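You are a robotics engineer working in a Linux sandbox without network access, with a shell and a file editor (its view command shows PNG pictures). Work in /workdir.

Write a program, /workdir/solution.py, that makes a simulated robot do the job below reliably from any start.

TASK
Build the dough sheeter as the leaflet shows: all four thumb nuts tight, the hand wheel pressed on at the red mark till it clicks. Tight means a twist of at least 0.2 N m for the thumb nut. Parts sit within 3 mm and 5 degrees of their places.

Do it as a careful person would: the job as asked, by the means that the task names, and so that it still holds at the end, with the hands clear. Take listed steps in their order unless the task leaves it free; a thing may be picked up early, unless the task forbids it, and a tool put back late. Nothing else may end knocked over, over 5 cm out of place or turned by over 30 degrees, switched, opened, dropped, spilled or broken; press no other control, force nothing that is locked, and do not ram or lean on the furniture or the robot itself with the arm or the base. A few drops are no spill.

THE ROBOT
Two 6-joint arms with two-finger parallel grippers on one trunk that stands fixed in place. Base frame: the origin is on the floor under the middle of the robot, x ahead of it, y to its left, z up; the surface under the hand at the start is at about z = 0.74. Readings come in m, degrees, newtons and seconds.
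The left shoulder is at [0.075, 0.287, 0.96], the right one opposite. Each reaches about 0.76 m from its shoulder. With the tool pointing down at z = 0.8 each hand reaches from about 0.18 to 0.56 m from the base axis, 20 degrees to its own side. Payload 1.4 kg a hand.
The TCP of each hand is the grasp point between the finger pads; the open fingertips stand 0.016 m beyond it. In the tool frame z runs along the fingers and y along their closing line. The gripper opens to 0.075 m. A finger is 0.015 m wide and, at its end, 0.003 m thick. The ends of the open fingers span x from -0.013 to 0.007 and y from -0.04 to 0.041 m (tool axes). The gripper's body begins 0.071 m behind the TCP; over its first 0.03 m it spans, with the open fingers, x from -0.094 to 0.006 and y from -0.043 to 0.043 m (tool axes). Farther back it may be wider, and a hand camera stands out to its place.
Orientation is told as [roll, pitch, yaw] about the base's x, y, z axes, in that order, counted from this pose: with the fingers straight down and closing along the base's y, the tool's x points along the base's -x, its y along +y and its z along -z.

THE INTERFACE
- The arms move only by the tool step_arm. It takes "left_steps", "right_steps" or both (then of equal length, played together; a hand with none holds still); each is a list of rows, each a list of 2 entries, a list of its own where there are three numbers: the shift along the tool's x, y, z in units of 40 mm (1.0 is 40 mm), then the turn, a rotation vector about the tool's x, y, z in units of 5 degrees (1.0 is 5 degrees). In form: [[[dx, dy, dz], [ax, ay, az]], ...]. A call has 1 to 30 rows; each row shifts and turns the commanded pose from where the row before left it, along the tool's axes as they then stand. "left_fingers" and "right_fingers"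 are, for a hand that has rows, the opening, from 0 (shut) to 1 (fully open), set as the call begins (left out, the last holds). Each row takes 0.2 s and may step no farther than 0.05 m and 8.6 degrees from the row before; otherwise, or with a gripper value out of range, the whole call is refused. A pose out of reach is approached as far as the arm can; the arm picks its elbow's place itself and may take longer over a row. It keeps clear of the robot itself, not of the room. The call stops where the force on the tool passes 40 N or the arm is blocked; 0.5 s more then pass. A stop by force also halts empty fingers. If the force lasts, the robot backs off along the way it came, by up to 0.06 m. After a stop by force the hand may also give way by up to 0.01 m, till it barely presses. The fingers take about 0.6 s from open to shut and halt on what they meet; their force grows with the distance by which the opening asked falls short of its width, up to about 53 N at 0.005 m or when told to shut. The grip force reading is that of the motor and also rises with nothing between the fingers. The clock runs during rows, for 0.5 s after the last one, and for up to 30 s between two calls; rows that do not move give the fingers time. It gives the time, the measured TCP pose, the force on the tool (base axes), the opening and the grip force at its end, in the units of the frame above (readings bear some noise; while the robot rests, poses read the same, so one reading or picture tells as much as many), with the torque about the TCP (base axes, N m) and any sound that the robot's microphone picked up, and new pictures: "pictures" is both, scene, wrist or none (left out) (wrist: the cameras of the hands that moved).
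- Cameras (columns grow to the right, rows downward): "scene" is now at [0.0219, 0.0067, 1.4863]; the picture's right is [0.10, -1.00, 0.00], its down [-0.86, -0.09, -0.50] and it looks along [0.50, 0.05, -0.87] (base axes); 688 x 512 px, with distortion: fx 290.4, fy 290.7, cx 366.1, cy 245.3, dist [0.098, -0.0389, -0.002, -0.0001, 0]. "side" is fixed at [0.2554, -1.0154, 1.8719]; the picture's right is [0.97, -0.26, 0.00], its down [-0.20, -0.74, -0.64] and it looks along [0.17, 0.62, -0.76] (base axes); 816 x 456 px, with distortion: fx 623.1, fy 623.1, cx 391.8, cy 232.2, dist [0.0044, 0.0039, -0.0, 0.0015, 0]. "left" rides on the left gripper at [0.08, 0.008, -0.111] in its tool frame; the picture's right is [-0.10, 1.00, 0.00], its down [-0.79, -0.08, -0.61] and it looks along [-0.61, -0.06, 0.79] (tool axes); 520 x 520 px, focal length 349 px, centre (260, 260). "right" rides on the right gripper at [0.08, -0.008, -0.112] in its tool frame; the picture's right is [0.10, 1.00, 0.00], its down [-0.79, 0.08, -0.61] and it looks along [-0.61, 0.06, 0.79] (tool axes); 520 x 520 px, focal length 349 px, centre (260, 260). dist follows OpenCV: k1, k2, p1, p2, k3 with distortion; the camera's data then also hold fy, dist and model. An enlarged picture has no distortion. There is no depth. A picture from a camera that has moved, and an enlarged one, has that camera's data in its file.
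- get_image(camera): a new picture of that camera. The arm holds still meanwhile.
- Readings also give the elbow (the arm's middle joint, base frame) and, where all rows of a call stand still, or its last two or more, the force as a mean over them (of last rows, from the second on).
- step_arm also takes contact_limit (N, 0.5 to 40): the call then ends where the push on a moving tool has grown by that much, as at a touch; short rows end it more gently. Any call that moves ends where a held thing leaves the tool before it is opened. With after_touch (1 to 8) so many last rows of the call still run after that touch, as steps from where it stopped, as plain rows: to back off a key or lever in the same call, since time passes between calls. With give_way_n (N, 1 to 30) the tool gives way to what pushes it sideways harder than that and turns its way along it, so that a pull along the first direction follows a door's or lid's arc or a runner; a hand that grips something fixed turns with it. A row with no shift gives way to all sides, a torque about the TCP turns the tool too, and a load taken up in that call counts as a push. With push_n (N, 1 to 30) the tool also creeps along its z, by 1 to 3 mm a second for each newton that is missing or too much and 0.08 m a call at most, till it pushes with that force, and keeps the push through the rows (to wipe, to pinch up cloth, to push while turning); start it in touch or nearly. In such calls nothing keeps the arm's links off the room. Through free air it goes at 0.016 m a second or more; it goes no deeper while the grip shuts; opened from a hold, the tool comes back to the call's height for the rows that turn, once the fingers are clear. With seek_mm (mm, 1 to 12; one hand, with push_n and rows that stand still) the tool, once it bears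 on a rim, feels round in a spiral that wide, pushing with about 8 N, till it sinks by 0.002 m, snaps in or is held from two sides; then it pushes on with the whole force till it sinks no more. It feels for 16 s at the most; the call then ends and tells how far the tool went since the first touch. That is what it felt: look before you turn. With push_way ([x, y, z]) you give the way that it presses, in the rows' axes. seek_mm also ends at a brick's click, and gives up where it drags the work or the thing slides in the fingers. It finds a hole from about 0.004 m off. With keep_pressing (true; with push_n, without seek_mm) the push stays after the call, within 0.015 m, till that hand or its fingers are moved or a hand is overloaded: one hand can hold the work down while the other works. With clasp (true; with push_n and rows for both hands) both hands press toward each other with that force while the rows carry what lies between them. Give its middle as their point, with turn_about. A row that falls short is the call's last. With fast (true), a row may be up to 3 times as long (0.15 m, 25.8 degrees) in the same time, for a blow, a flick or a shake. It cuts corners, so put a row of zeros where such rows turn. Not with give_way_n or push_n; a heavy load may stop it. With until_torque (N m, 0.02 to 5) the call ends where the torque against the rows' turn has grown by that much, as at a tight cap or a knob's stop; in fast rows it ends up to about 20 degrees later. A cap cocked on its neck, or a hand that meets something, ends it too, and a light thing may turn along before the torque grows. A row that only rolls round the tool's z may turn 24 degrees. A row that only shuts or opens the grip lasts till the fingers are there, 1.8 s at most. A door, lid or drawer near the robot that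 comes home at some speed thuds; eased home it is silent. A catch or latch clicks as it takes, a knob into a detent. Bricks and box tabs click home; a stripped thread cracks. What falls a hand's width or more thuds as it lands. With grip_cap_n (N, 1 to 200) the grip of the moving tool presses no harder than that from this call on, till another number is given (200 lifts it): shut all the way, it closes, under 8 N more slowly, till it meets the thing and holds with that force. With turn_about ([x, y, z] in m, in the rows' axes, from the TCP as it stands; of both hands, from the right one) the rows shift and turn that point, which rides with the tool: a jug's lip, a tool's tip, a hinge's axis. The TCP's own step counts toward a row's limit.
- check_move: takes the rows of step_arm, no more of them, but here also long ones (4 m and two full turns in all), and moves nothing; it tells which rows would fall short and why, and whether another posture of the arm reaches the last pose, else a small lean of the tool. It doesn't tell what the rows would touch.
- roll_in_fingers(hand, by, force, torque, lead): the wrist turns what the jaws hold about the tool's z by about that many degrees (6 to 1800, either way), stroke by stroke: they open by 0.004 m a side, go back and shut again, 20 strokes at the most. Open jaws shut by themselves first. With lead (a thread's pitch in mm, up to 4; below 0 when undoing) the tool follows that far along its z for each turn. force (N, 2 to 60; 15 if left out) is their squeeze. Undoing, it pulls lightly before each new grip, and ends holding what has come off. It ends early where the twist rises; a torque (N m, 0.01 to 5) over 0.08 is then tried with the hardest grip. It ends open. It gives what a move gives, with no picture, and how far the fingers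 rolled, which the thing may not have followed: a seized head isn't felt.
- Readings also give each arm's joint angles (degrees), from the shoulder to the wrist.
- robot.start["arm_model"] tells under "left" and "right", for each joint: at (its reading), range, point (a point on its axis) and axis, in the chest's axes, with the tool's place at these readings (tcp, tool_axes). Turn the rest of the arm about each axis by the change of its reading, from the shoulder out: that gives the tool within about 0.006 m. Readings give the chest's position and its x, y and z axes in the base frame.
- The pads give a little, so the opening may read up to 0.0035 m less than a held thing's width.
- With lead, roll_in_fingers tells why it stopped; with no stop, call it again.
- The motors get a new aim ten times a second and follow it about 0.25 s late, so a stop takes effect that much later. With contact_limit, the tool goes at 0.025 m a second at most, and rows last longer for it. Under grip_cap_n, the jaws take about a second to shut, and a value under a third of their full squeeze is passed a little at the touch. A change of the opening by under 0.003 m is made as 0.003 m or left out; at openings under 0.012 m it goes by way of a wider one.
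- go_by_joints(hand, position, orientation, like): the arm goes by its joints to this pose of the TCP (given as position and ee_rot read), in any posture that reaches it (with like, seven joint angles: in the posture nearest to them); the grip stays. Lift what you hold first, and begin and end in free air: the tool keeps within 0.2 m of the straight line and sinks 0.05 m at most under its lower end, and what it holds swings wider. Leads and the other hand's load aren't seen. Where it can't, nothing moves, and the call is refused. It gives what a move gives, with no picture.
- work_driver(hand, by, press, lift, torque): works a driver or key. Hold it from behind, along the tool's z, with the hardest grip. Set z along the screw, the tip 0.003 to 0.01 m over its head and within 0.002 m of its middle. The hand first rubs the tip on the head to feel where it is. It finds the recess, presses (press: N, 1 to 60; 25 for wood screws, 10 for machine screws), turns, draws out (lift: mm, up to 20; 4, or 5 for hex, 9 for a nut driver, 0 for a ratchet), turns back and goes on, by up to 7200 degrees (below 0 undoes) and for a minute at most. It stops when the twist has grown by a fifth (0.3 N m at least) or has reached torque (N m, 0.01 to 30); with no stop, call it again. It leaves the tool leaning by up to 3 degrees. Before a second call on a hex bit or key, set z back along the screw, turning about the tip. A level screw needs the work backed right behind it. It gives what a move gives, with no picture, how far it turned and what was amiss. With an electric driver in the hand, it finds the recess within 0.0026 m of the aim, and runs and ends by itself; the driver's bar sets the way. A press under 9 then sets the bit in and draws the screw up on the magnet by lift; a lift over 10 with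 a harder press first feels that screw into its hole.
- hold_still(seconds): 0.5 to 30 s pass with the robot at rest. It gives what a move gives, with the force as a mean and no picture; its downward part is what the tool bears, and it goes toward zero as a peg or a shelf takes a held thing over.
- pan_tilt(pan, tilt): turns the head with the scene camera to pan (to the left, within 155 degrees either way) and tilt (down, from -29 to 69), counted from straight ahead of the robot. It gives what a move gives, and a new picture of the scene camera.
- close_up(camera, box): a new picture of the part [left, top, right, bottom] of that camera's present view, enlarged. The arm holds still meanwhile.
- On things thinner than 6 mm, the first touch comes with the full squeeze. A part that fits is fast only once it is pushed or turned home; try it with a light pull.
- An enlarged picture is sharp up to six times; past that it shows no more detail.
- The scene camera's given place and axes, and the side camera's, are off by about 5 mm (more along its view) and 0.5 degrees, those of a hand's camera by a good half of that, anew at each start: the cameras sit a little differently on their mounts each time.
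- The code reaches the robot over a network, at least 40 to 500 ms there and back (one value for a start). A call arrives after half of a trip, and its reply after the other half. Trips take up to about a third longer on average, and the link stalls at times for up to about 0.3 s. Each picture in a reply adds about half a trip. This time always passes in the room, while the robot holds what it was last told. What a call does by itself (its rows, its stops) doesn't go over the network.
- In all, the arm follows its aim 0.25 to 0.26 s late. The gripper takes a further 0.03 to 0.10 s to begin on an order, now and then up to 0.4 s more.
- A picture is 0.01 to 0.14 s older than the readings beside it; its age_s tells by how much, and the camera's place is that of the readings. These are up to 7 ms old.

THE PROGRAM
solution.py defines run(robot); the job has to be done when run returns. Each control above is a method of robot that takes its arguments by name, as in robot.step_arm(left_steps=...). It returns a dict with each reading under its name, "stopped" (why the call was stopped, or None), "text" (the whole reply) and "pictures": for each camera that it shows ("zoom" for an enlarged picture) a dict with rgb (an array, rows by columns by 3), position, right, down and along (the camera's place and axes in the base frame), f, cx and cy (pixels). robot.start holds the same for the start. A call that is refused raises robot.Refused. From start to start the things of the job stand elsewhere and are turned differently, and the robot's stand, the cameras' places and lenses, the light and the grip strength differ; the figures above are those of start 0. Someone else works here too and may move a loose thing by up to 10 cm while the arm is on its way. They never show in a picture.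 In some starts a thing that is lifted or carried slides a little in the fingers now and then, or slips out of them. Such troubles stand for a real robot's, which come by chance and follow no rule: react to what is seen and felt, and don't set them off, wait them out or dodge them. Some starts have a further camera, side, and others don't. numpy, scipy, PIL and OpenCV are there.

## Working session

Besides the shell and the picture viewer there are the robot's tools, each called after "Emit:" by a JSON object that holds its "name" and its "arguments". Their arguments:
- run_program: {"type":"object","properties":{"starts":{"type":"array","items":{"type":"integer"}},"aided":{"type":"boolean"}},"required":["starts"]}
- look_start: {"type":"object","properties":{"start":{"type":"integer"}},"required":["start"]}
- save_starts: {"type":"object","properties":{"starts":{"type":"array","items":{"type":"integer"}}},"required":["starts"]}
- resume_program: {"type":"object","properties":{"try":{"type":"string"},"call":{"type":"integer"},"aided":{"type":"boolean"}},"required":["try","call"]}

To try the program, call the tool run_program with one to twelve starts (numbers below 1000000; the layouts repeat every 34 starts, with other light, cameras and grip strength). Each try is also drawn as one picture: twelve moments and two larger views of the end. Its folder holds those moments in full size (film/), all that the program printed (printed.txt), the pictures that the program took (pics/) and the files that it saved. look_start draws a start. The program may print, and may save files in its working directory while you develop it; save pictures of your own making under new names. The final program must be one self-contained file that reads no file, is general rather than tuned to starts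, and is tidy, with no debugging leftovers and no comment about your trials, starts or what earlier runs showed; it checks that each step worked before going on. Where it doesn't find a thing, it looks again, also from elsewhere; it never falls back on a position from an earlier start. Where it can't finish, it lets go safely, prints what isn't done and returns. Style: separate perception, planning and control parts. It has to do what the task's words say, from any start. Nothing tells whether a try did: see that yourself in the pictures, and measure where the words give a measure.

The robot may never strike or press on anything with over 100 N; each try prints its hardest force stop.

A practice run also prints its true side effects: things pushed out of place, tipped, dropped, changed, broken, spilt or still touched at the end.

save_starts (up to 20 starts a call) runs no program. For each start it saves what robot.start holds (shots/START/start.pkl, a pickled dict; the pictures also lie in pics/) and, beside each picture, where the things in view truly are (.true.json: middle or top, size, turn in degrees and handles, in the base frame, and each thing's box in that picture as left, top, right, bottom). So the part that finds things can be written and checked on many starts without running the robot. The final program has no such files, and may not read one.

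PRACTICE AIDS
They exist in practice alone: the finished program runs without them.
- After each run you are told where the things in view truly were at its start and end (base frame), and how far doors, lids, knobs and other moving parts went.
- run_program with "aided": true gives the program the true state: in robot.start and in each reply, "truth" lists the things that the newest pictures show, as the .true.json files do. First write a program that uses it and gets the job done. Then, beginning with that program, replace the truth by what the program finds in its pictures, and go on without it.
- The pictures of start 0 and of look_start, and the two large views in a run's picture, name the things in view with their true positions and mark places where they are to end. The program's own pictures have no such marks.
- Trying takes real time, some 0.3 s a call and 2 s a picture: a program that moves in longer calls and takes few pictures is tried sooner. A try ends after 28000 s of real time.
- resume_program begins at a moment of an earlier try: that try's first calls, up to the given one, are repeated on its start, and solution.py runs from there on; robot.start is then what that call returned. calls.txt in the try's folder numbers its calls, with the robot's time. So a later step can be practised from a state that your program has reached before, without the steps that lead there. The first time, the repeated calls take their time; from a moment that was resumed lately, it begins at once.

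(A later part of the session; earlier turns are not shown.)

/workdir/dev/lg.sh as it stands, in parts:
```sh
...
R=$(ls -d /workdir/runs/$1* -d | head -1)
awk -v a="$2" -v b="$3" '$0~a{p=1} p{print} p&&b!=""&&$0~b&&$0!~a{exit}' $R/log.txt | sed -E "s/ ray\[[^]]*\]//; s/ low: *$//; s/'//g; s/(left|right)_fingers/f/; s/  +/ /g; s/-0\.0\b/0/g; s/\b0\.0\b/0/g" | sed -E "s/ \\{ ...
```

```bash
cd /workdir; for s in 1 12 2 5; do echo == $s; grep -nE "^(SETBACK|HUNT|  HUNT|CHECK_SEATED|FREE|DRAG|   MOVED|PECK)" runs/029_start$s/log.txt | cut -c1-150; done
```

```text
== 1
54:   MOVED bearing block [450 225 792] -> [450 225 770] yaw 90.0 90.0 tilt 0
108:   MOVED bearing block [450 15 799] -> [450 15 770] yaw 90.0 90.0 tilt 0
230:PECK_AROUND left  
308:   MOVED dough board [393 119 804] -> [394 119 801] yaw -90.0 -90.0 tilt 0
354:CHECK_SEATED spacer[462 222 788]
356:SETBACK in check_seated the part is not in its seat
357:SETBACK in lower_onto the part is not in its seat
360:HUNT spacer[462 222 788]  gap spacer away from the red mark
361:  HUNT1 spacer views1 4s found0
367:  HUNT1 spacer views2 5s found1
405:   MOVED gap spacer [450 225 808] -> [450 225 792] yaw -90.0 -90.0 tilt 0
427:SETBACK in take the part slipped out of the fingers
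433:HUNT spacer[538 -327 790]  gap spacer at the red mark
434:  HUNT3 spacer views1 4s found0
441:  HUNT3 spacer views2 4s found1
447:   MOVED gap spacer [536 -333 744] -> [610 -335 744] yaw -47.0 -49.0 tilt 0
450:SETBACK in take the part is not where it was
456:HUNT spacer[549 -336 740]  gap spacer at the red mark
457:  HUNT5 spacer views1 4s found0
463:  HUNT5 spacer views2 5s found1
503:   MOVED gap spacer [450 15 811] -> [450 15 792] yaw -90.0 -90.0 tilt 0
709:   MOVED clamp bar [450 224 852] -> [450 225 840] yaw -90.0 -90.0 tilt 0
765:   MOVED clamp bar [450 16 854] -> [450 15 840] yaw 90.0 90.0 tilt 0
852:PECK_AROUND left  
923:SETBACK in take the hand does not get to the part
1025:SETBACK in take the part slipped out of the fingers
1031:HUNT wheel[651 -226 788]  hand wheel
1032:  HUNT7 wheel views1 4s found0
1038:  HUNT7 wheel views2 5s found1
== 12
47:   MOVED bearing block [424 217 791] -> [424 217 770] yaw 99.0 99.0 tilt 0
94:   MOVED bearing block [455 9 800] -> [455 9 770] yaw -81.0 -82.0 tilt 0
167:   MOVED dough board [496 120 804] -> [495 120 801] yaw -82.0 -82.0 tilt 0
194:   MOVED dough board [303 -43 779] -> [303 -44 749] yaw -91.0 -89.0 tilt 0
234:   MOVED dough board [384 104 804] -> [384 104 801] yaw -82.0 -82.0 tilt 0
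276:   MOVED gap spacer [424 216 809] -> [424 216 792] yaw -81.0 -81.0 tilt 0
339:   MOVED gap spacer [455 9 810] -> [455 9 792] yaw -81.0 -81.0 tilt 0
554:   MOVED clamp bar [424 215 853] -> [424 217 840] yaw -82.0 -82.0 tilt 0
612:   MOVED clamp bar [455 8 852] -> [456 9 840] yaw 98.0 98.0 tilt 0
741:SETBACK in take the hand does not get to the part
== 2
49:   MOVED bearing block [450 325 792] -> [450 325 770] yaw -90.0 -90.0 tilt 0
93:   MOVED bearing block [450 115 792] -> [450 115 770] yaw 90.0 90.0 tilt 0
249:   MOVED dough board [394 221 804] -> [394 221 801] yaw 90.0 90.0 tilt 0
309:   MOVED gap spacer [450 325 811] -> [450 325 803] yaw -90.0 -90.0 tilt 7
314:CHECK_SEATED spacer[450 323 788]
316:SETBACK in check_seated the part is not in its seat
317:SETBACK in lower_onto the part is not in its seat
320:HUNT spacer[450 323 788]  gap spacer away from the red mark
321:  HUNT1 spacer views1 4s found0
327:  HUNT1 spacer views2 5s found1
377:   MOVED gap spacer [450 325 807] -> [450 325 792] yaw -90.0 -90.0 tilt 0
384:FREE spacer[732 -37 740]
385:DRAG spacer[732 -37 740] pull left cost2.9 8N way[-89 45 0] z[0.68 -0.34 -0.64]
398:   MOVED sheeter base [450 220 804] -> [447 220 804] yaw -90.0 -91.0 tilt 0
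399:   MOVED bearing block [450 115 770] -> [445 115 770] yaw 90.0 89.0 tilt 0
400:   MOVED dough board [394 221 801] -> [391 222 801] yaw 90.0 89.0 tilt 0
401:   MOVED dough board [506 220 803] -> [503 219 801] yaw 90.0 89.0 tilt 0
411:HUNT spacer[656 15 740]  
412:  HUNT3 spacer views1 3s found0
418:  HUNT3 spacer views2 4s found1
423:FREE spacer[734 -37 740]
424:DRAG spacer[734 -37 740] pull left cost3.0 8N way[-89 45 0] z[0.69 -0.34 -0.64]
435:   MOVED plain roller [450 222 780] -> [444 223 780] yaw 180.0 177.0 tilt 90
436:   MOVED sheeter base [447 220 804] -> [443 221 804] yaw -91.0 -93.0 tilt 0
437:   MOVED bearing block [445 115 770] -> [437 117 770] yaw 89.0 87.0 tilt 0
438:   MOVED dough board [391 222 801] -> [387 225 801] yaw 89.0 86.0 tilt 0
439:   MOVED dough board [503 219 801] -> [499 218 801] yaw 89.0 87.0 tilt 0
449:HUNT spacer[656 14 740]  
450:  HUNT5 spacer views1 3s found0
456:  HUNT5 spacer views2 4s found1
461:FREE spacer[733 -36 740]
462:DRAG spacer[733 -36 740] pull left cost2.9 8N way[-89 45 0] z[0.69 -0.34 -0.64]
471:   MOVED bearing block [437 117 770] -> [433 117 770] yaw 87.0 86.0 tilt 0
472:   MOVED dough board [387 225 801] -> [385 227 801] yaw 86.0 85.0 tilt 0
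473:   MOVED gap spacer [731 -36 744] -> [670 -16 744] yaw -169.0 -147.0 tilt 0
475:   MOVED plain roller [444 223 780] -> [441 224 780] yaw 177.0 176.0 tilt 90
476:   MOVED sheeter base [443 221 804] -> [440 222 804] yaw -93.0 -94.0 tilt 0
477:   MOVED bearing block [450 325 770] -> [448 327 770] yaw -90.0 -94.0 tilt 0
478:   MOVED dough board [499 218 801] -> [496 218 801] yaw 87.0 86.0 tilt 0
479:   MOVED gap spacer [670 -16 744] -> [659 -7 744] yaw -147.0 -145.0 tilt 0
480:   MOVED gap spacer [450 325 792] -> [448 327 792] yaw -90.0 -94.0 tilt 0
491:FREE spacer[663 -2 740]
492:DRAG spacer[663 -2 740] pull left cost-0.5 3N way[-30 -2 0] z[0.62 -0.31 -0.72]
503:   MOVED gap spacer [659 -7 744] -> [652 -10 744] yaw -145.0 -142.0 tilt 0
505:   MOVED gap spacer [652 -10 744] -> [643 -11 744] yaw -142.0 -134.0 tilt 0
543:PECK_AROUND left  
553:   MOVED gap spacer [432 118 811] -> [432 118 792] yaw -94.0 -94.0 tilt 0
772:   MOVED clamp bar [448 327 852] -> [448 327 840] yaw 86.0 86.0 tilt 0
807:   MOVED clamp bar [433 118 852] -> [432 117 840] yaw -93.0 -94.0 tilt 0
853:PECK_AROUND left  
903:PECK_AROUND left  
943:   MOVED thumb nut [404 119 870] -> [404 120 867] yaw 24.0 24.0 tilt 0
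1026:PECK_AROUND left  
1048:PECK_AROUND left  
1075:PECK_AROUND left  
1081:SETBACK in lower_onto the part does not go in
1110:SETBACK in take the hand met something
1156:PECK_AROUND left  
1210:PECK_AROUND right  
1246:PECK_AROUND right  
== 5
52:   MOVED bearing block [515 292 792] -> [515 292 770] yaw 89.0 89.0 tilt 0
102:   MOVED bearing block [510 83 782] -> [511 82 770] yaw -91.0 -91.0 tilt 0
218:SETBACK in lower_onto the part does not sit right in the hand
271:PECK_AROUND left  
294:   MOVED dough board [567 187 806] -> [568 187 801] yaw -91.0 -91.0 tilt 0
358:   MOVED dough board [457 188 805] -> [457 188 801] yaw -91.0 -91.0 tilt 0
441:   MOVED gap spacer [514 293 808] -> [514 292 792] yaw -91.0 -91.0 tilt 0
448:FREE spacer[757 -132 740]
477:FREE spacer[757 -132 740]
478:DRAG spacer[757 -132 740] pull right cost2.5 8N way[-97 -23 0] z[0.74 0.18 -0.64]
489:   MOVED gap spacer [758 -133 744] -> [682 -150 744] yaw 9.0 24.0 tilt 0
491:   MOVED gap spacer [682 -150 744] -> [663 -154 744] yaw 24.0 22.0 tilt 0
499:FREE spacer[664 -153 740]
500:DRAG spacer[664 -153 740] pull right cost-0.3 3N way[-39 -9 0] z[0.56 0.14 -0.82]
513:   MOVED gap spacer [663 -154 744] -> [646 -157 744] yaw 22.0 25.0 tilt 0
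515:   MOVED gap spacer [646 -157 744] -> [639 -160 744] yaw 25.0 33.0 tilt 0
521:FREE spacer[639 -158 740]
522:DRAG spacer[639 -158 740] pull right cost-0.3 3N way[-19 -5 0] z[0.56 0.14 -0.82]
534:   MOVED gap spacer [639 -160 744] -> [633 -162 744] yaw 33.0 40.0 tilt 0
540:FREE spacer[632 -160 740]
541:DRAG spacer[632 -160 740] pull right cost-0.7 3N way[19 5 0] z[0.25 0.06 -0.97]
552:   MOVED gap spacer [633 -162 744] -> [636 -161 744] yaw 40.0 44.0 tilt 0
618:CHECK_SEATED spacer[512 85 788]
621:SETBACK in check_seated the part is not in its seat
622:SETBACK in lower_onto the part is not in its seat
625:HUNT spacer[512 85 788]  gap spacer at the red mark
626:  HUNT1 spacer views1 5s found0
632:  HUNT1 spacer views2 6s found1
654:SETBACK in lower_onto the base is not where it was
661:SETBACK in put_down there is no clear way for the arm
662:SETBACK in withdraw there is no clear way for the arm
667:SETBACK in put_down there is no clear way for the arm
668:SETBACK in withdraw there is no clear way for the arm
673:SETBACK in put_down there is no clear way for the arm
674:SETBACK in withdraw there is no clear way for the arm
679:SETBACK in put_down there is no clear way for the arm
680:SETBACK in withdraw there is no clear way for the arm
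685:SETBACK in put_down there is no clear way for the arm
686:SETBACK in withdraw there is no clear way for the arm
691:SETBACK in put_down there is no clear way for the arm
692:SETBACK in withdraw there is no clear way for the arm
697:SETBACK in put_down there is no clear way for the arm
698:SETBACK in withdraw there is no clear way for the arm
```

```bash
cd /workdir; sed -n 312,408p runs/029_start1/log.txt | sed -E "s/ ray\[[^]]*\]//; s/ low: *$//; s/'//g; s/(left|right)_fingers/f/; s/  +/ /g; s/-0\.0\b/0/g; s/\b0\.0\b/0/g" | cut -c1-200
```

```text
 look65 l ok1 tool[0.2 -0.3 -0.4][-0.1 0 -0.1] EST-TRUE[12.1 -2.0 0] last0.92 B0.90
CHECKPOINT 5 call 215
COMPLETE gap spacer away from the red mark
TAKE left spacer[492 -111 740] cost3.6 drop18 final1 grasp[-18 0 19][0.66 0.00 -0.75]
 #216 327s(5) l n24 [453.3 -129.7 801.7] [-5.1 -42.0 22.7] F [-1 3 1] T [-0.02 0.01 0.00] w38.0 g0 f=38.0 
 look66 l ok1 tool[-0.6 2.0 -2.0][0.4 0.2 0.1] focus0.96[0.4 -0.2 0][0 0 0.1] EST-TRUE[13.1 -2.6 0] B0.67
 #218 328s(1) l n4 [451.3 -132.0 782.0] [-5.3 -41.9 22.7] F [1 -3 -1] T [0.01 0.01 0.02] w38.0 g0 
 glide [-0.9 -3.5 -18.2][-0.6 0 -0.2] left [0.9 -1.5 1.4][-0.5 -0.1 -0.1]
 look67 l ok1 tool[0 0.5 -0.8][0.1 0.1 0] focus0.93[-0.3 0 0][0 0 0] EST-TRUE[12.8 -2.6 0.1] B0.60 low: whe0.41
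 #220 330s(1) l n4 [452.4 -135.9 771.4] [-6.4 -42.0 23.1] F [-2 2 1] T [-0.02 -0.02 0.01] w38.0 g0 
 glide [0.5 -2.1 -13.8][-0.5 -0.1 -0.1] left [-0.7 1.7 -2.9][0.2 0.3 0.2]
 #221 331s(1) l n1 [451.9 -135.1 766.8] [-6.2 -41.7 22.9] F [1 -2 2] T [0.07 0.03 0.02] w38.0 g0 
 glide [-0.7 1.7 -2.9][0.2 0.3 0.2] left [-0.2 0.8 1.5][0.2 -0.1 0.3]
 #222 332s(1) l n1 [450.7 -134.0 767.1] [-5.9 -41.6 23.2] F [1 -2 0] T [-0.04 0.03 0.00] w38.0 g0 
 glide [-0.2 0.8 1.5][0.2 -0.1 0.3] left [1.0 -0.3 1.1][0 -0.2 -0.2]
 #223 333s(1) l n1 [451.1 -134.9 768.7] [-6.0 -41.6 23.2] F [-1 1 -1] T [0.01 0.00 0.01] w22.9 g51 f=0 
 #224 335s(2) l n7 [450.6 -132.5 816.6] [-5.6 -41.5 23.0] F [-1 1 -2] T [-0.02 0.02 -0.04] w22.9 g51 
 glide [0 0 50.0][0 0 0] left [0.8 -1.4 1.8][-0.2 -0.2 -0.1]
 look68 l ok1 tool[-0.5 0.8 -0.6][0.1 0.2 0.1] grip0.85[0.3 0 0.5][-0.1 0.1 0.1] EST-TRUE[13.5 -3.6 0] B0.72 low: lea0.12 pla0.20
LOWER_ONTO left gap spacer away from the red mark cost3.6 drop18 final1 grasp[-18 0 19][0.66 0.00 -0.75]
 #226 340s(5) l n21 [427.7 218.4 909.7] [-1.7 -45.1 1.4] F [0 -0 -1] T [0.01 0.06 -0.02] w22.9 g51 
 look69 l ok1 tool[0.3 -1.4 0.6][-0.2 0 -0.1] grip0.87[-0.2 -0.1 0.5][0 0 0.1] EST-TRUE[12.9 -2.6 -0.5] B0.89
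 #228 341s(1) l n1 [430.2 219.6 903.6] [-1.3 -44.7 0.7] F [-1 -0 -1] T [-0.03 0.01 0.00] w22.9 g51 
 glide [1.9 1.8 -5.4][0.3 0.1 -0.1] left [-0.6 0.6 0.5][0 -0.4 0.3]
 #229 342s(1) l n1 [430.2 220.8 903.6] [-1.0 -44.9 0.8] F [2 -0 -0] T [-0.01 0.01 0.05] w22.9 g51 
 glide [-0.6 0.6 0.5][0 -0.4 0.3] left [-0.6 -0.6 0.5][-0.2 -0.2 0]
 #230 343s(1) l n1 [429.4 220.0 904.6] [-1.2 -45.1 0.8] F [2 -1 -1] T [0.03 0.04 -0.02] w22.9 g51 
 glide [-0.6 -0.6 0.5][-0.2 -0.2 0] left [0.2 0.2 -0.4][-0.1 0 0.2]
 look70 l ok1 tool[0.1 0.6 -0.1][0.1 0 0.1] grip0.83[-0.1 0 0.1][0 0 -0.1] EST-TRUE[12.8 -2.4 -0.7] B0.88 low: lea0.47
 #232 345s(2) l n5 [430.4 219.4 890.4] [-1.3 -45.3 0.9] F [-1 1 -0] T [-0.01 0.00 0.01] w22.9 g51 contact_limit=15 
 glide [0 -0.4 -15.3][-0.1 0.1 0] left [-1.0 0.1 -1.2][0 0.3 0]
 look71 l ok1 tool[0.3 0.1 0.2][0 -0.1 0] grip0.77[0 0 0.1][0 -0.2 0] EST-TRUE[12.2 -2.8 -0.6] B0.83
 #234 348s(3) l n8 [430.4 219.5 855.2] [-1.5 -45.0 1.0] F [0 -0 -0] T [0.04 0.03 0.00] w22.9 g51 contact_limit=15 
 glide [0.2 0 -35.3][0 0.5 0] left [0.4 -0.2 -0.4][0.1 0.2 0]
 look72 l ok1 tool[0.2 -0.1 0.1][0 0 -0.1] grip0.74[12.9 0 6.3][-0.1 21.6 0] EST-TRUE[9.1 -2.9 -13.9] B0.83
 #236 353s(12) l n23 [421.4 218.8 845.9] [-3.5 -65.6 3.4] F [-1 -0 0] T [0.01 0.17 -0.01] w22.9 g51 contact_limit=15 
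 glide [-5.5 0 -11.4][0.2 -21.4 0.1] left [-0.4 0.5 1.8][0.1 -0.6 -0.1]
 look73 l ok1 tool[0.3 0 0.2][0 0 0] grip0.75[-6.8 0 -1.6][-0.3 -0.6 0] EST-TRUE[15.6 -3.3 -4.7] tilt6 B0.80 low: lea0.32
 #238 355s(2) l n1 [422.5 218.3 847.4] [-3.4 -66.2 3.4] F [-0 -0 0] T [-0.04 0.03 0.00] w31.0 g0 f=31.4 
 #239 357s(1) l n7 [423.2 219.4 898.9] [-3.8 -66.6 3.8] F [0 -0 -1] T [-0.01 -0.05 0.00] w31.0 g0 
 glide [0 0 50.0][0 0 0] left [-0.7 -0.8 -0.5][0.1 0.4 0]
 look74 l ok1 tool[-0.2 -0.1 -0.4][0 0.1 -0.1] EST-TRUE[11.8 -2.8 -28.0] tilt6 last0.11 B0.67 low: lea0.44 spa0.11
CHECK_SEATED spacer[462 222 788]
 #241 362s(5) l n21 [70.9 498.7 1001.7] [0 -0.9 87.0] F [-1 0 -0] T [0.04 0.01 -0.01] w31.0 g0 
SETBACK in check_seated the part is not in its seat
SETBACK in lower_onto the part is not in its seat
WITHDRAW
SURVEY gap spacer away from the red mark
HUNT spacer[462 222 788] gap spacer away from the red mark
 HUNT1 spacer views1 4s found0
 *77 [0.85] [462 222 819] up [0.11 0.00 0.99] EST-TRUE[11.9 -3.0 -0.6] tilt6
 60 [0.80] [465 224 814] up [-0.66 -0.07 0.75] EST-TRUE[15.0 -1.2 -6.4] tilt6
 55 [0.78] [458 221 826] up [0.09 0.18 0.98] EST-TRUE[7.8 -4.1 6.2] tilt6
 #251 375s(11) l n27 [420.1 277.7 896.6] [5.4 -40.8 -63.9] F [-1 -0 -0] T [-0.02 0.00 -0.03] w74.8 g0 f=75.0 
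 look75 l ok1 tool[0.4 1.3 -0.1][0.2 0 0.2] EST-TRUE[11.8 -2.8 -28.0] tilt6 last-1.00 B0.79 low: lea0.44 pla0.47
 HUNT1 spacer views2 5s found1
 *164 [0.87 0.85] [462 222 820] up [0.11 -0.00 0.99] EST-TRUE[11.7 -3.1 -0.4] tilt6
 50 [0.75 0.46] [460 222 823] up [0.10 0.30 0.95] EST-TRUE[10.1 -3.3 2.8] tilt6
 48 [0.79 0.51] [432 161 813] up [0.32 -0.80 -0.50] EST-TRUE[-18.4 -63.7 -7.2] tilt6
WORLD missing {} [(lea, l, [708 208 733]), (bas, l, [462 117 740]), (gua, l, [508 587 740]), (dri, l, [489 360 766]), (whe, l, [651 -226 740]), (blo, l, [497 -52 740]), (blo, l, [441 -352 740]), (cla,
TAKE left spacer[462 222 816] cost1.2 drop17 final1 grasp[1 0 17][0.00 0.00 -1.00]
 #253 385s(5) l n14 [450.4 218.4 905.6] [-1.0 -10.6 -0.3] F [-2 0 -0] T [-0.01 -0.01 -0.02] w38.0 g0 f=38.0 
 look76 l ok1 tool[0.6 -0.1 0.4][-0.1 -0.2 0.1] focus0.95[0 -0.1 0.2][0 -0.1 0] EST-TRUE[11.6 -3.2 -0.2] tilt6 B0.80
 #255 387s(2) l n7 [450.3 219.7 850.0] [-0.9 -10.0 0.1] F [-1 1 1] T [-0.02 0.00 -0.02] w38.0 g0 
 glide [-0.6 1.0 -55.3][0.3 0.5 0.3] left [-0.2 -0.4 0.1][0.2 -0.2 -0.1]
 look77 l ok1 tool[0.1 -0.6 0][0 0 -0.1] focus0.92[0 0.3 -0.3][-0.2 -0.2 0] EST-TRUE[11.6 -2.9 -0.5] tilt6 B0.75
 #257 389s(2) l n5 [449.6 220.6 834.3] [-0.9 -10.1 0.2] F [-0 -1 0] T [0.01 0.01 0.00] w38.0 g0 
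 glide [-0.4 0.5 -16.2][0 -0.3 0] left [0.4 -0.4 -0.5][0 -0.2 -0.1]
 #258 390s(1) l n1 [449.7 220.9 834.3] [-0.8 -10.1 0.2] F [-0 0 -1] T [-0.02 0.10 -0.02] w23.2 g50 f=0 
 #259 392s(4) l n7 [449.8 220.4 881.0] [-0.8 -10.0 0.1] F [0 0 -2] T [-0.01 -0.05 -0.04] w23.2 g51 
 glide [0 0 50.0][0 0 0] left [0.1 0.5 3.5][0 -0.1 0.1]
 look78 l ok1 tool[0.5 -0.3 -0.7][0 0 -0.1] grip0.81[0 0.2 -0.1][-0.2 0.6 0.2] EST-TRUE[12.0 -2.8 0.5] tilt6 B0.92
LOWER_ONTO left gap spacer away from the red mark cost1.2 drop17 final1 grasp[1 0 17][0.00 0.00 -1.00]
 #261 394s(2) l n5 [450.1 221.1 908.3] [-0.8 -10.1 0.1] F [1 -0 -2] T [-0.06 0.02 0.02] w23.2 g51 
 glide [0 0 27.4][0 0 0] left [-0.1 -0.7 0.2][0 0.1 0]
 #262 395s(1) l n4 [450.9 220.6 896.5] [-0.5 -5.0 0.2] F [-2 0 -2] T [0.02 -0.03 0.01] w23.2 g51 
 look79 l ok1 tool[0.4 -0.3 0.2][0 -0.1 -0.1] grip0.79[-0.1 0 0.2][-0.3 -0.1 0.1] EST-TRUE[11.3 -1.9 -0.4] tilt1 B0.94
 #264 396s(1) l n1 [449.8 221.2 889.8] [-1.0 -3.9 0.1] F [-3 0 -1] T [-0.02 0.01 0.02] w23.2 g51 
 glide [-0.4 0.2 -6.6][-0.4 0.7 -0.1] left [0.7 -0.3 -0.3][0.1 -0.4 0]
 #265 397s(1) l n1 [450.5 220.1 889.8] [-1.0 -4.1 0.1] F [-2 -0 -0] T [0.04 0.00 0.01] w23.2 g51 
 glide [0.7 -0.3 -0.3][0.1 -0.4 0] left [0 0.8 -0.2][0.1 -0.2 0]
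 #266 398s(1) l n1 [450.7 221.0 889.9] [-1.0 -4.1 0.1] F [-1 0 -0] T [0.01 0.02 0.03] w23.2 g51 
 glide [0 0.8 -0.2][0.1 -0.2 0] left [-0.2 -0.1 -0.3][0.1 -0.2 0]
 look80 l ok1 tool[0 -0.1 0][0 0 0] grip0.75[0 0.1 0][0 0 0] EST-TRUE[11.9 -1.8 0.4] B0.96
 #268 400s(3) l n5 [451.2 220.3 875.5] [-1.0 -4.7 0.1] F [-1 -0 -0] T [0.00 0.01 0.01] w23.2 g51 contact_limit=15 
 glide [-0.2 -0.1 -15.4][0.1 -0.2 0] left [-0.5 0.5 -0.8][0.1 0.4 0]
 look81 l ok1 tool[0.4 0.2 0][0 -0.1 0.1] grip0.78[0.1 0 -0.2][0 0 0] EST-TRUE[11.7 -3.2 0] tilt1 B0.92 low: pla0.44
 #270 402s(4) l n8 [449.8 220.9 839.7] [-0.7 -4.1 0] F [0 1 -1] T [0.02 0.00 0.01] w23.2 g51 contact_limit=15 
 glide [0.1 0 -35.0][0.1 0.5 -0.1] left [1.8 -0.8 0.5][-0.2 -0.2 0]
 look82 l ok1 tool[0.2 0.2 0][0 0 0] grip0.79[0.1 0 -0.1][0 0 0] EST-TRUE[11.0 -2.2 0.6] B0.89
 #272 404s(3) l n6 [451.0 220.1 821.4] [-0.6 -3.7 -0.1] F [-2 0 -1] T [0.01 -0.02 -0.02] w23.2 g51 contact_limit=15 
 glide [1.7 -0.9 -17.9][-0.2 -0.2 0] left [0.6 -0.2 0.1][-0.3 -0.6 0.1]
 look83 l ok1 tool[0 0.3 -0.1][0 0 0] grip0.83[0.1 -0.1 -0.2][0 0.2 -0.1] EST-TRUE[11.9 -2.7 0.7] tilt1 B0.86
 MOVED gap spacer [450 225 808] -> [450 225 792] yaw -90.0 -90.0 tilt 0
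 #274 406s(1) l n1 [452.0 220.1 820.7] [-1.0 -4.1 0] F [1 -0 0] T [0.01 0.00 -0.01] w31.3 g0 f=31.7 
 #275 408s(3) l n7 [452.4 220.0 871.0] [-1.0 -4.4 -0.1] F [2 -0 -1] T [0.01 -0.01 0.00] w31.3 g0 
 glide [0 0 50.0][0 0 0] left [-0.1 0.1 -0.1][0 0.2 0.1]
```

```bash
cd /workdir; cat > dev/ln.sh <<'E'
#!/bin/bash
# ln.sh RUN a b [width]
sed -n $2,$3p /workdir/runs/$1/log.txt | sed -E "s/ ray\[[^]]*\]//; s/ low: *$//; s/'//g; s/(left|right)_fingers/f/; s/  +/ /g; s/-0\.0\b/0/g; s/\b0\.0\b/0/g; s/ \\{(left|right) joints allow.*//" | cut -c1-${4:-170}
E
chmod +x dev/ln.sh; dev/ln.sh 029_start2 282 316; echo ......; dev/ln.sh 029_start2 383 412
```

```text
 #195 360s(2) l n1 [450.2 323.6 888.1] [1.3 -1.4 0.5] F [2 0 -2] T [0.00 0.00 0.01] w23.4 g57 
 glide [-1.1 -0.5 -0.8][0 0.1 -0.1] left [0.4 0.9 0.6][0 -0.1 0]
 #196 361s(2) l n1 [449.8 324.5 888.3] [1.3 -1.3 0.6] F [-0 -0 -2] T [0.02 0.03 0.00] w23.4 g57 
 glide [0.4 0.9 0.6][0 -0.1 0] left [0.8 0 0.4][0 -0.2 -0.1]
 look62 l ok1 tool[0.1 -0.2 -0.1][0 0 0] grip0.77[-0.1 0 0.1][0 -0.1 0] EST-TRUE[-0.6 -1.3 -0.6] tilt1 B0.94
 #198 363s(1) l n1 [450.6 323.9 889.7] [1.3 -1.9 0.2] F [-1 0 -2] T [0.02 0.00 -0.02] w23.4 g57 
 glide [0.6 0.2 0.6][0 -0.2 -0.1] left [-0.2 0.8 -0.7][0 0.4 0.3]
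 #199 364s(1) l n1 [451.9 324.6 889.6] [1.7 -1.7 0.6] F [-1 0 -1] T [0.03 0.00 -0.01] w23.4 g57 
 glide [-0.2 0.8 -0.7][0 0.4 0.3] left [-1.5 0.1 -0.7][-0.4 0.2 -0.1]
 #200 365s(2) l n1 [449.7 325.4 888.0] [1.1 -1.1 0.7] F [0 0 -1] T [0.02 0.00 -0.01] w23.4 g57 
 glide [-1.5 0.1 -0.7][-0.4 0.2 -0.1] left [0.7 -0.6 0.9][0.2 -0.4 -0.2]
 look63 l ok1 tool[0.2 -0.7 -0.1][-0.1 0 -0.1] grip0.78[0 0 0.1][0 0 0] EST-TRUE[-0.6 -1.3 -1.0] tilt1 B0.94
 #202 367s(2) l n1 [450.5 326.1 889.7] [1.5 -1.4 0.5] F [3 0 -2] T [0.03 0.01 -0.03] w23.4 g57 
 glide [0.5 0.1 1.0][0.3 -0.3 -0.1] left [-0.3 -0.6 -0.6][-0.1 0 0.1]
 #203 368s(1) l n1 [449.7 325.8 888.5] [1.4 -1.4 0.5] F [2 0 -1] T [-0.02 0.05 0.02] w23.4 g57 
 glide [-0.3 -0.6 -0.6][-0.1 0 0.1] left [0.6 -0.3 0.6][0 0 0.1]
 #204 370s(1) l n1 [449.9 325.2 888.9] [1.3 -1.4 0.8] F [-2 0 -2] T [0.04 0.00 0.01] w23.4 g57 
 glide [0.6 -0.3 0.6][0 0 0.1] left [0.4 0.3 0.1][0.1 0 -0.2]
 #205 372s(2) l n5 [450.3 324.8 876.2] [1.4 -1.4 0.8] F [0 1 -1] T [-0.01 0.01 0.02] w23.4 g57 contact_limit=15 
 glide [0.4 0.3 -14.9][0.1 0 -0.2] left [0.1 0.7 -2.2][0 0 -0.1]
 look64 l ok1 tool[0 0.4 0.2][0 0 0] grip0.85[0 0 -0.1][0 -0.1 0] EST-TRUE[-0.1 -2.4 -0.6] tilt1 B0.95 low: pla0.43
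 #207 375s(3) l n9 [450.4 325.5 838.5] [1.4 -1.5 0.5] F [-2 -0 -1] T [0.01 0.00 0.02] w23.4 g57 contact_limit=15 
 glide [0 0 -36.4][-0.1 0.1 -0.2] left [0.1 -0.6 1.1][-0.1 0.2 0.1]
 look65 l ok1 tool[0.2 -0.1 0][0 0 0] grip0.80[0 0 0][0 0 0] EST-TRUE[0.1 -1.8 -1.2] tilt1 B0.89
 #209 378s(3) l n5 [450.0 325.9 822.2] [1.4 -1.2 0.5] F [0 -0 0] T [-0.04 -0.01 0.03] w23.4 g57 contact_limit=15 
 glide [-0.1 -0.5 -17.2][0 0.2 0.1] left [0.3 -0.9 -1.0][0 -0.1 0.1]
 look66 l ok1 tool[0 -0.1 0][0 0 0] grip0.75[0.1 0 0][0 0.1 -0.1] EST-TRUE[-0.4 -1.6 -1.3] tilt1 B0.92
 MOVED gap spacer [450 325 811] -> [450 325 803] yaw -90.0 -90.0 tilt 7
 #211 380s(2) l n1 [449.5 325.7 821.3] [1.4 -1.2 0.5] F [-1 0 0] T [0.01 0.01 0.01] w32.3 g0 f=31.9 
 #212 383s(2) l n7 [449.7 324.2 871.7] [1.4 -1.2 0.4] F [1 1 -0] T [-0.01 -0.01 0.00] w32.3 g0 
 glide [0 0 50.0][0 0 0] left [0 1.4 -0.3][0 0 0.1]
 look67 l ok1 tool[0.3 1.0 -0.1][0 -0.1 0.1] EST-TRUE[0 -2.1 -11.0] tilt7 last0.33 B0.88 low: pla0.40 spa0.33
CHECK_SEATED spacer[450 323 788]
 #214 388s(5) l n18 [70.5 499.2 1002.6] [0.2 -1.1 86.9] F [-0 2 0] T [-0.01 0.04 0.00] w32.3 g0 
SETBACK in check_seated the part is not in its seat
......
COMPLETE gap spacer at the red mark
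FREE spacer[732 -37 740]
DRAG spacer[732 -37 740] pull left cost2.9 8N way[-89 45 0] z[0.68 -0.34 -0.64]
 #257 467s(7) l n24 [702.5 -10.9 840.8] [52.0 2.4 -118.9] F [-4 3 1] T [0.00 -0.01 -0.01] w0.0 g41 f=0 
 look80 l ok1 tool[-1.6 0.4 -3.5][0.2 0.4 0] focus0.93[1.5 -0.6 0][0 0 0.3] EST-TRUE[2.9 -1.5 0] B0.00
 #259 470s(2) l n7 [705.2 -12.0 787.6] [52.5 2.7 -118.8] F [-2 -0 1] T [0.00 0.00 -0.02] w0.0 g41 
 glide [2.8 -1.3 -52.4][0.1 -0.7 0.3] left [-0.5 -0.7 0.2][0.1 0 0.2]
 look81 l ok1 tool[-0.4 -0.1 -0.6][0.1 0.1 0] focus0.96[0.6 0 0][0 0 -0.2] EST-TRUE[3.5 -1.5 0] B0.00
 #261 473s(2) l n4 [705.8 -13.4 772.8] [52.8 3.0 -118.5] F [-1 1 -0] T [-0.03 0.01 -0.01] w0.0 g41 
 glide [0.6 -0.5 -15.3][0 -0.1 0.1] left [-0.3 0.8 -0.7][-0.1 0.4 -0.2]
 #262 474s(1) l n1 [706.5 -12.5 772.4] [52.6 2.8 -118.5] F [-2 -0 1] T [-0.13 -0.38 -0.11] w0.0 g40 
 glide [-0.3 0.8 -0.7][-0.1 0.4 -0.2] left [-1.0 -0.1 -0.5][0 0.1 -0.2]
 #263 475s(1) l n1 [706.4 -11.8 772.2] [52.6 2.6 -118.9] F [2 -1 -1] T [0.01 -0.01 0.00] w0.0 g41 
 glide [-1.0 -0.1 -0.5][0 0.1 -0.2] left [-0.9 -0.7 -0.4][0.2 0 0.2]
 #264 478s(2) l n8 [714.9 -17.1 768.5] [56.1 3.1 -118.7] F [-1 2 5] T [-0.02 -0.03 -0.01] w0.0 g40 push_n=8 
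 MOVED sheeter base [450 220 804] -> [447 220 804] yaw -90.0 -91.0 tilt 0
 MOVED bearing block [450 115 770] -> [445 115 770] yaw 90.0 89.0 tilt 0
 MOVED dough board [394 221 801] -> [391 222 801] yaw 90.0 89.0 tilt 0
 MOVED dough board [506 220 803] -> [503 219 801] yaw 90.0 89.0 tilt 0
 #265 483s(12) l n26 [652.4 9.8 763.6] [62.7 4.0 -118.2] F [2 -2 1] T [-0.01 -0.06 0.02] w0.0 g41 push_n=8 stopped in row 24 (left hand): the arm was blocked (forearm on 
 #266 486s(2) l n7 [649.5 12.4 802.5] [61.0 4.0 -118.4] F [-0 -1 -1] T [-0.02 -0.03 0.03] w0.0 g41 {the left forearm leant on something, up to 14 N: , stops so far: 1}
 glide [0 0 50.0][0 0 0] left [3.4 -2.3 11.0][-0.8 -1.5 0.1]
 #267 487s(1) l n1 [651.7 10.8 812.9] [62.2 3.9 -118.4] F [-0 -0 -2] T [-0.06 -0.03 0.03] w0.0 g41 {stops so far: 1}
 glide [3.4 -2.3 11.0][-0.8 -1.5 0.1] left [1.1 -0.6 0.7][-0.1 -0.5 0.2]
 look82 l ok0 tool[0 0 0][0 0 0] focus0.00[0 0 0][0 0 0] EST-TRUE[-75.4 51.2 0] B0.00 low: spa0.00
SURVEY
 #269 496s(5) l n30 [166.8 582.8 962.6] [3.7 -11.0 50.5] F [0 2 0] T [0.01 0.00 -0.01] w0.0 g41 {stops so far: 1}
 #270 498s(1) l n7 [69.4 498.4 998.1] [-0.2 -0.8 87.0] F [0 1 1] T [-0.02 -0.01 -0.01] w0.0 g41 {stops so far: 1}
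HUNT spacer[656 15 740] 
 HUNT3 spacer views1 3s found0
```

```bash
cd /workdir; dev/ln.sh 029_start5 555 668
```

```text
 #374 676s(2) r n4 [643.3 -198.7 821.8] [16.4 1.4 -84.1] F [-0 -0 -0] T [-0.01 0.01 0.01] w0.0 g45 
 glide [-1.0 -0.9 13.9][0.5 0.2 0.4] left [-1.7 0.7 -0.9][0.5 0.7 0.5]
 look108 r ok1 tool[-0.6 -2.0 -2.8][0 0.3 0] focus0.81[-7.2 -0.6 0][0 0 -14.7] EST-TRUE[-0.1 2.7 0] B0.00
TAKE right spacer[636 -158 740] cost3.3 drop17 final1 grasp[5 -0 19][-0.66 0.00 -0.75]
 #376 681s(5) r n11 [635.8 -151.8 799.5] [5.3 -42.0 -51.3] F [1 0 -0] T [-0.02 0.01 0.00] w38.1 g0 f=38.0 
 look109 r ok1 tool[-0.2 0.6 0.9][0 -0.1 0] focus0.95[-1.4 1.1 -0.1][0 0 -1.1] EST-TRUE[-1.5 3.8 0] B0.00 low: whe0.48
 #378 683s(1) r n4 [634.0 -152.7 780.5] [5.4 -42.4 -52.5] F [1 0 -1] T [-0.03 0.03 -0.02] w38.1 g0 
 glide [-1.1 -0.1 -19.7][-0.2 -0.2 -1.3] left [0.8 0.9 -0.9][0.1 0.1 -0.1]
 look110 r ok1 tool[-0.1 0.2 0.2][0.1 -0.1 0] focus0.93[-0.4 0 -0.1][0 0 0] EST-TRUE[-1.9 3.8 -0.1] B0.00 low: whe0.43
 #380 685s(2) r n5 [635.5 -151.4 764.5] [5.5 -42.3 -52.9] F [1 -0 -1] T [-0.03 0.02 0.02] w38.1 g0 
 glide [0.5 0.7 -17.2][0.1 0.2 -0.1] left [-1.1 -0.5 -1.4][0 0.2 0.2]
 #381 686s(1) r n1 [633.8 -152.6 761.6] [5.1 -42.3 -52.2] F [2 0 1] T [0.03 0.00 0.03] w37.8 g0 
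 glide [-1.1 -0.5 -1.4][0 0.2 0.2] left [0.6 0.7 1.4][0.1 0 -0.2]
 #382 688s(1) r n1 [636.0 -151.8 764.6] [5.4 -42.1 -53.0] F [3 2 -1] T [-0.02 -0.01 -0.06] w38.1 g0 
 glide [0.6 0.7 1.4][0.1 0 -0.2] left [-1.7 -0.2 -1.7][-0.2 0.1 0.4]
 #383 689s(1) r n1 [634.8 -151.7 763.3] [5.0 -42.1 -52.4] F [2 0 -0] T [0.05 0.04 0.00] w22.8 g59 f=0 
 #384 690s(2) r n5 [634.0 -152.3 797.7] [5.0 -41.9 -52.3] F [-2 -0 -1] T [-0.03 -0.01 -0.03] w22.8 g59 
 glide [0 0 35.0][0 0 0] left [0.6 0.3 0.5][-0.2 -0.1 -0.1]
 look111 r ok1 tool[-1.3 1.6 -1.0][-0.2 0.4 0.6] grip0.84[-1.4 0.1 1.0][-0.1 -0.2 -0.2] EST-TRUE[-1.2 3.3 -0.5] B0.00
LOWER_ONTO right gap spacer at the red mark cost3.3 drop17 final1 grasp[5 -0 19][-0.66 0.00 -0.75]
 #386 695s(6) r n16 [502.7 88.1 904.5] [5.3 -41.9 -8.7] F [-1 -2 -1] T [0.01 0.04 -0.01] w22.8 g59 
 look112 r ok1 tool[-0.2 -0.2 0.5][0.1 0.1 0] grip0.83[-0.4 -0.1 0.6][0.2 -0.2 0.3] EST-TRUE[2.0 2.9 0.5] B0.90
 #388 697s(1) r n1 [504.0 88.4 896.0] [4.8 -41.8 -7.9] F [-2 -1 -1] T [-0.01 0.00 0.00] w22.8 g59 
 glide [0.7 0.1 -7.5][-0.3 0 0.6] left [-0.7 0 1.0][0.1 -0.1 0.2]
 #389 698s(1) r n1 [503.6 88.7 896.4] [4.9 -41.8 -7.9] F [1 -1 -2] T [0.01 0.02 0.03] w22.8 g59 
 glide [-0.7 0 1.0][0.1 -0.1 0.2] left [-0.3 -0.4 0.6][0 -0.1 0.1]
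 look113 r ok1 tool[-0.4 0.2 -0.3][0 0.1 0] grip0.80[0.1 0 0.2][0 0.2 0] EST-TRUE[1.7 2.6 -0.1] B0.90
 #391 699s(2) r n1 [502.8 87.1 895.5] [4.6 -42.0 -7.7] F [2 4 -1] T [-0.02 0.00 -0.01] w22.8 g60 
 glide [-0.1 -0.6 1.0][0 -0.4 0.1] left [0.7 1.0 1.9][0.2 -0.2 0.1]
 #392 700s(1) r n1 [503.9 87.6 897.5] [5.4 -42.3 -8.3] F [-0 -2 -2] T [0.00 -0.01 0.00] w22.8 g59 
 glide [0.7 1.0 1.9][0.2 -0.2 0.1] left [-0.4 0.4 0][-0.3 0.2 0.1]
 #393 701s(1) r n1 [504.7 89.4 899.7] [5.5 -42.4 -8.3] F [-4 -3 -2] T [0.02 0.03 -0.01] w22.8 g59 
 glide [-0.4 0.4 0][-0.3 0.2 0.1] left [-1.3 -1.4 -2.3][-0.4 0.3 0.1]
 look114 r ok1 tool[0.1 -0.2 0.3][0 0 0] grip0.82[-0.2 0 0][0 -0.2 0] EST-TRUE[1.4 2.4 -0.3] tilt1 B0.91
 #395 703s(1) r n1 [502.3 87.0 894.0] [4.3 -41.8 -7.4] F [1 1 -1] T [-0.01 0.00 0.05] w22.8 g59 
 glide [-1.5 -1.2 -2.6][-0.4 0.6 0.1] left [0.9 1.2 2.9][0.4 -0.2 0]
 #396 704s(2) r n1 [503.9 88.1 897.2] [4.7 -42.0 -7.2] F [1 2 -0] T [-0.01 0.00 0.01] w22.8 g59 
 glide [0.9 1.2 2.9][0.4 -0.2 0] left [-0.7 0.1 -0.2][0.1 0.1 -0.4]
 #397 705s(1) r n1 [504.1 89.5 899.1] [5.1 -42.0 -7.8] F [-1 -3 -2] T [0.03 -0.03 0.02] w22.8 g59 
 glide [-0.7 0.1 -0.2][0.1 0.1 -0.4] left [-0.9 -1.3 -2.1][-0.1 0.1 -0.1]
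 look115 r ok1 tool[0 -0.1 0.1][0 0 0] grip0.77[0.1 0 0.1][0 0.1 0] EST-TRUE[1.8 2.3 0.1] B0.90
 #399 707s(2) r n1 [501.7 86.9 894.8] [4.5 -41.6 -7.4] F [1 2 -0] T [-0.01 0.01 0.02] w22.8 g59 
 glide [-1.0 -1.2 -2.1][-0.1 0 -0.1] left [1.3 1.4 2.1][0.2 -0.4 -0.1]
 #400 708s(1) r n1 [504.3 89.3 899.8] [5.3 -42.0 -8.1] F [-1 -2 -2] T [0.01 -0.05 -0.04] w22.8 g59 
 glide [1.3 1.4 2.1][0.2 -0.4 -0.1] left [-1.3 -1.1 -2.8][-0.3 0.1 0.1]
 #401 709s(1) r n1 [502.1 87.9 895.0] [4.8 -41.7 -7.7] F [2 3 0] T [-0.04 -0.01 0.00] w22.8 g59 
 glide [-1.3 -1.1 -2.8][-0.3 0.1 0.1] left [1.0 0.4 1.9][0 -0.3 0]
 #402 710s(2) r n5 [502.8 88.9 882.8] [4.8 -42.4 -7.7] F [-0 -1 -1] T [0.02 0.07 0.01] w22.8 g59 contact_limit=15 
 glide [1.0 0.4 -13.1][0 -0.3 0] left [0.1 -0.6 -0.9][0.1 0.4 0]
 look116 r ok1 tool[0.4 -1.1 -0.1][-0.1 0.1 -0.1] grip0.74[-0.6 0.1 -0.3][-0.1 -1.3 0] EST-TRUE[1.3 3.5 0.5] B0.87
 #404 714s(3) r n8 [503.9 88.1 849.3] [4.8 -41.1 -7.8] F [1 -0 -1] T [0.02 0.01 -0.02] w22.8 g59 contact_limit=15 
 glide [0.5 -0.1 -35.2][0.2 1.7 0] left [-0.6 1.1 -1.9][-0.1 0.4 0.2]
 look117 r ok1 tool[-0.4 1.2 -0.1][0.1 0 0.2] grip0.64[-2.8 0.3 -4.7][-0.4 -7.0 -0.3] EST-TRUE[1.4 3.0 5.2] tilt1 B0.85
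 #406 717s(5) r n9 [506.9 88.7 843.6] [2.9 -34.4 -6.8] F [-2 -2 1] T [-0.03 -0.12 -0.01] w22.8 g60 contact_limit=15 
 glide [2.4 -0.4 -6.5][-0.1 7.4 -0.5] left [-0.5 -1.0 -1.8][0.4 0.5 -0.2]
 look118 r ok1 tool[-0.7 0.4 -0.1][0 0.1 0.1] grip0.65[0.6 0 0.6][0 -0.6 0] EST-TRUE[2.0 3.0 4.9] tilt6 B0.86
 #408 720s(4) r n6 [507.3 88.1 826.5] [3.9 -33.1 -7.6] F [-4 -2 2] T [-0.01 -0.17 0.00] w22.8 g59 contact_limit=15 
 glide [0.6 -1.5 -18.4][0.5 1.0 -0.3] left [0.2 -0.8 -1.4][-0.5 -0.2 0]
 look119 r ok1 tool[-0.2 0.4 0.4][0 0 0] grip0.71[0.3 0 0.7][0 -0.2 0] EST-TRUE[2.1 3.8 3.4] tilt6 B0.89
 #410 722s(2) r n1 [509.3 88.7 823.2] [3.7 -33.0 -7.7] F [2 1 1] T [-0.02 0.01 0.06] w30.9 g0 f=31.3 
 #411 724s(2) r n4 [510.0 88.2 838.1] [4.1 -33.2 -8.0] F [0 2 -0] T [-0.02 0.01 0.02] w30.9 g0 
 glide [0 0 15.0][0 0 0] left [-0.7 0.4 0.1][-0.3 0.3 0.1]
 look120 r ok1 tool[-0.2 -0.9 -1.2][-0.1 0.1 0] EST-TRUE[1.7 3.1 -14.0] tilt6 last0.17 B0.75 low: spa0.17
CHECK_SEATED spacer[512 85 788]
 #413 732s(6) r n30 [133.2 -524.2 1018.3] [-2.8 -4.5 -76.5] F [0 -2 0] T [0.01 0.00 -0.02] w30.9 g0 
 #414 733s(1) r n3 [69.2 -499.0 1001.9] [-0.2 -0.9 -87.1] F [-1 -0 0] T [0.04 0.03 -0.02] w30.9 g0 
SETBACK in check_seated the part is not in its seat
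SETBACK in lower_onto the part is not in its seat
WITHDRAW
SURVEY gap spacer at the red mark
HUNT spacer[512 85 788] gap spacer at the red mark
 HUNT1 spacer views1 5s found0
 *57 [0.84] [514 85 807] up [0.02 0.05 1.00] EST-TRUE[4.0 3.0 1.4] tilt6
 56 [0.80] [508 84 815] up [0.00 0.06 1.00] EST-TRUE[-1.6 2.2 9.2] tilt6
 55 [0.81] [511 85 811] up [0.01 0.04 1.00] EST-TRUE[1.5 2.6 4.8] tilt6
 #424 750s(11) l n26 [484.3 137.5 864.3] [-5.4 -35.9 -57.5] F [-1 -0 0] T [0.00 0.03 0.01] w74.7 g0 f=75.0 
 look121 l ok1 tool[0.9 0.6 0.4][0 -0.1 0.1] EST-TRUE[1.7 3.1 -14.0] tilt6 last-1.00 B0.84 low: pla0.46
 HUNT1 spacer views2 6s found1
 *150 [0.83 0.90] [511 85 806] up [0.09 0.00 1.00] EST-TRUE[1.2 3.3 0.4] tilt6
 88 [0.68 0.68] [506 85 807] up [-0.09 -0.00 1.00] EST-TRUE[-3.6 3.3 0.8] tilt6
 28 [0.49 0.55] [512 81 801] up [-0.06 -0.36 0.93] EST-TRUE[1.8 -1.0 -4.8] tilt6
WORLD missing {} [(lea, l, [761 190 735]), (bas, l, [515 190 740]), (gua, l, [543 637 740]), (dri, l, [511 381 766]), (whe, l, [541 -178 740]), (blo, l, [383 -298 740]), 
TAKE left spacer[511 85 802] cost2.5 drop16 final1 grasp[15 -0 19][-0.31 0.00 -0.95]
 #426 761s(10) l n14 [501.9 91.7 872.7] [1.4 -7.4 -4.0] F [1 -0 1] T [0.01 0.02 0.01] w37.8 g0 f=38.0 
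 look122 l ok1 tool[3.4 0.6 4.2][-0.5 -0.8 0.2] focus0.94[0 0.4 0.3][0.4 0.6 0.1] EST-TRUE[1.3 3.6 0.7] tilt6 B0.84
 #428 764s(2) l n6 [494.9 92.7 829.6] [2.7 -5.2 -3.6] F [0 1 -0] T [-0.01 0.01 -0.02] w37.8 g0 
 glide [-4.6 0.7 -40.8][1.1 1.9 0.6] left [2.2 -0.4 4.1][-0.3 -0.4 0]
 look123 l ok1 tool[-3.5 2.2 -3.8][0.4 0.9 0] focus0.94[-0.1 0 0.5][0.4 0.1 -0.1] EST-TRUE[1.2 3.6 1.1] tilt6 B0.81 low: pla0.42
 #430 766s(1) l n4 [500.6 90.2 820.5] [2.4 -6.3 -3.4] F [0 0 -0] T [-0.05 0.03 0.00] w37.8 g0 
 glide [5.6 -2.8 -7.6][-0.3 -1.2 -0.1] left [-0.2 -0.3 1.1][0.1 -0.1 -0.3]
 #431 768s(2) l n1 [500.8 90.1 820.6] [2.4 -6.2 -3.4] F [-1 0 0] T [0.00 -0.05 0.00] w23.1 g59 f=0 
 #432 770s(5) l n5 [503.3 89.2 853.1] [2.3 -6.7 -3.4] F [4 -2 -0] T [-0.02 0.02 -0.03] w23.1 g59 
 glide [0 0 35.0][0 0 0] left [-2.4 1.2 2.0][0.2 0.6 0]
 look124 l ok1 tool[-2.7 1.0 -2.4][0.3 0.6 0] grip0.80[-1.5 0 -0.6][0.6 0.2 -0.4] EST-TRUE[2.3 2.7 1.6] tilt5 B0.84 low: pla0.23
LOWER_ONTO left gap spacer at the red mark cost2.5 drop16 final1 grasp[15 -0 19][-0.31 0.00 -0.95]
 #434 772s(5) l n6 [493.1 94.8 897.7] [2.6 -6.5 -3.4] F [0 -1 -1] T [0.03 0.03 -0.01] w23.1 g59 
 glide [-9.0 4.4 41.3][0 0 0] left [0.7 -0.5 -3.6][-0.2 0 -0.1]
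 #435 774s(4) l n4 [507.8 86.5 911.0] [1.0 -16.1 -3.3] F [-4 2 29] T [-0.23 -0.12 -0.01] w23.1 g59 
 look125 l ok0 tool[0 0 0][0 0 0] grip0.81[0.2 0 -0.6][1.1 0.5 -0.3] EST-TRUE[27.4 -11.4 34.2] tilt2 B0.28 low: lea0.22 bas0.29 pla0.18 boa0.06 boa0.45 blo0.10 cla0.04 cl
SETBACK in lower_onto the base is not where it was
WITHDRAW
 #437 778s(6) l n5 [499.7 89.6 923.5] [2.8 -11.9 -3.9] F [3 -2 -0] T [0.02 0.04 0.01] w23.1 g59 
 glide [0 0 35.0][0 0 0] left [8.1 -2.9 24.3][-1.9 -4.0 0.1]
 #438 779s(2) l n5 [508.7 86.1 946.9] [0.9 -16.3 -3.1] F [-3 1 -2] T [0.00 0.02 -0.03] w23.1 g59 
 glide [8.1 -2.9 24.3][-1.9 -4.0 0.1] left [-0.7 0.8 -1.3][0.2 0.3 -0.2]
PUT_DOWN left 
SETBACK in put_down there is no clear way for the arm
SETBACK in withdraw there is no clear way for the arm
WITHDRAW
 #439 781s(3) l n4 [501.0 90.9 961.7] [0.9 -16.3 -3.1] F [2 -2 -1] T [0.00 0.06 -0.02] w23.1 g58 
 glide [-9.0 4.4 15.0][0 0 0] left [-1.2 -0.2 0.1][0 0 0]
PUT_DOWN left 
SETBACK in put_down there is no clear way for the arm
SETBACK in withdraw there is no clear way for the arm
```

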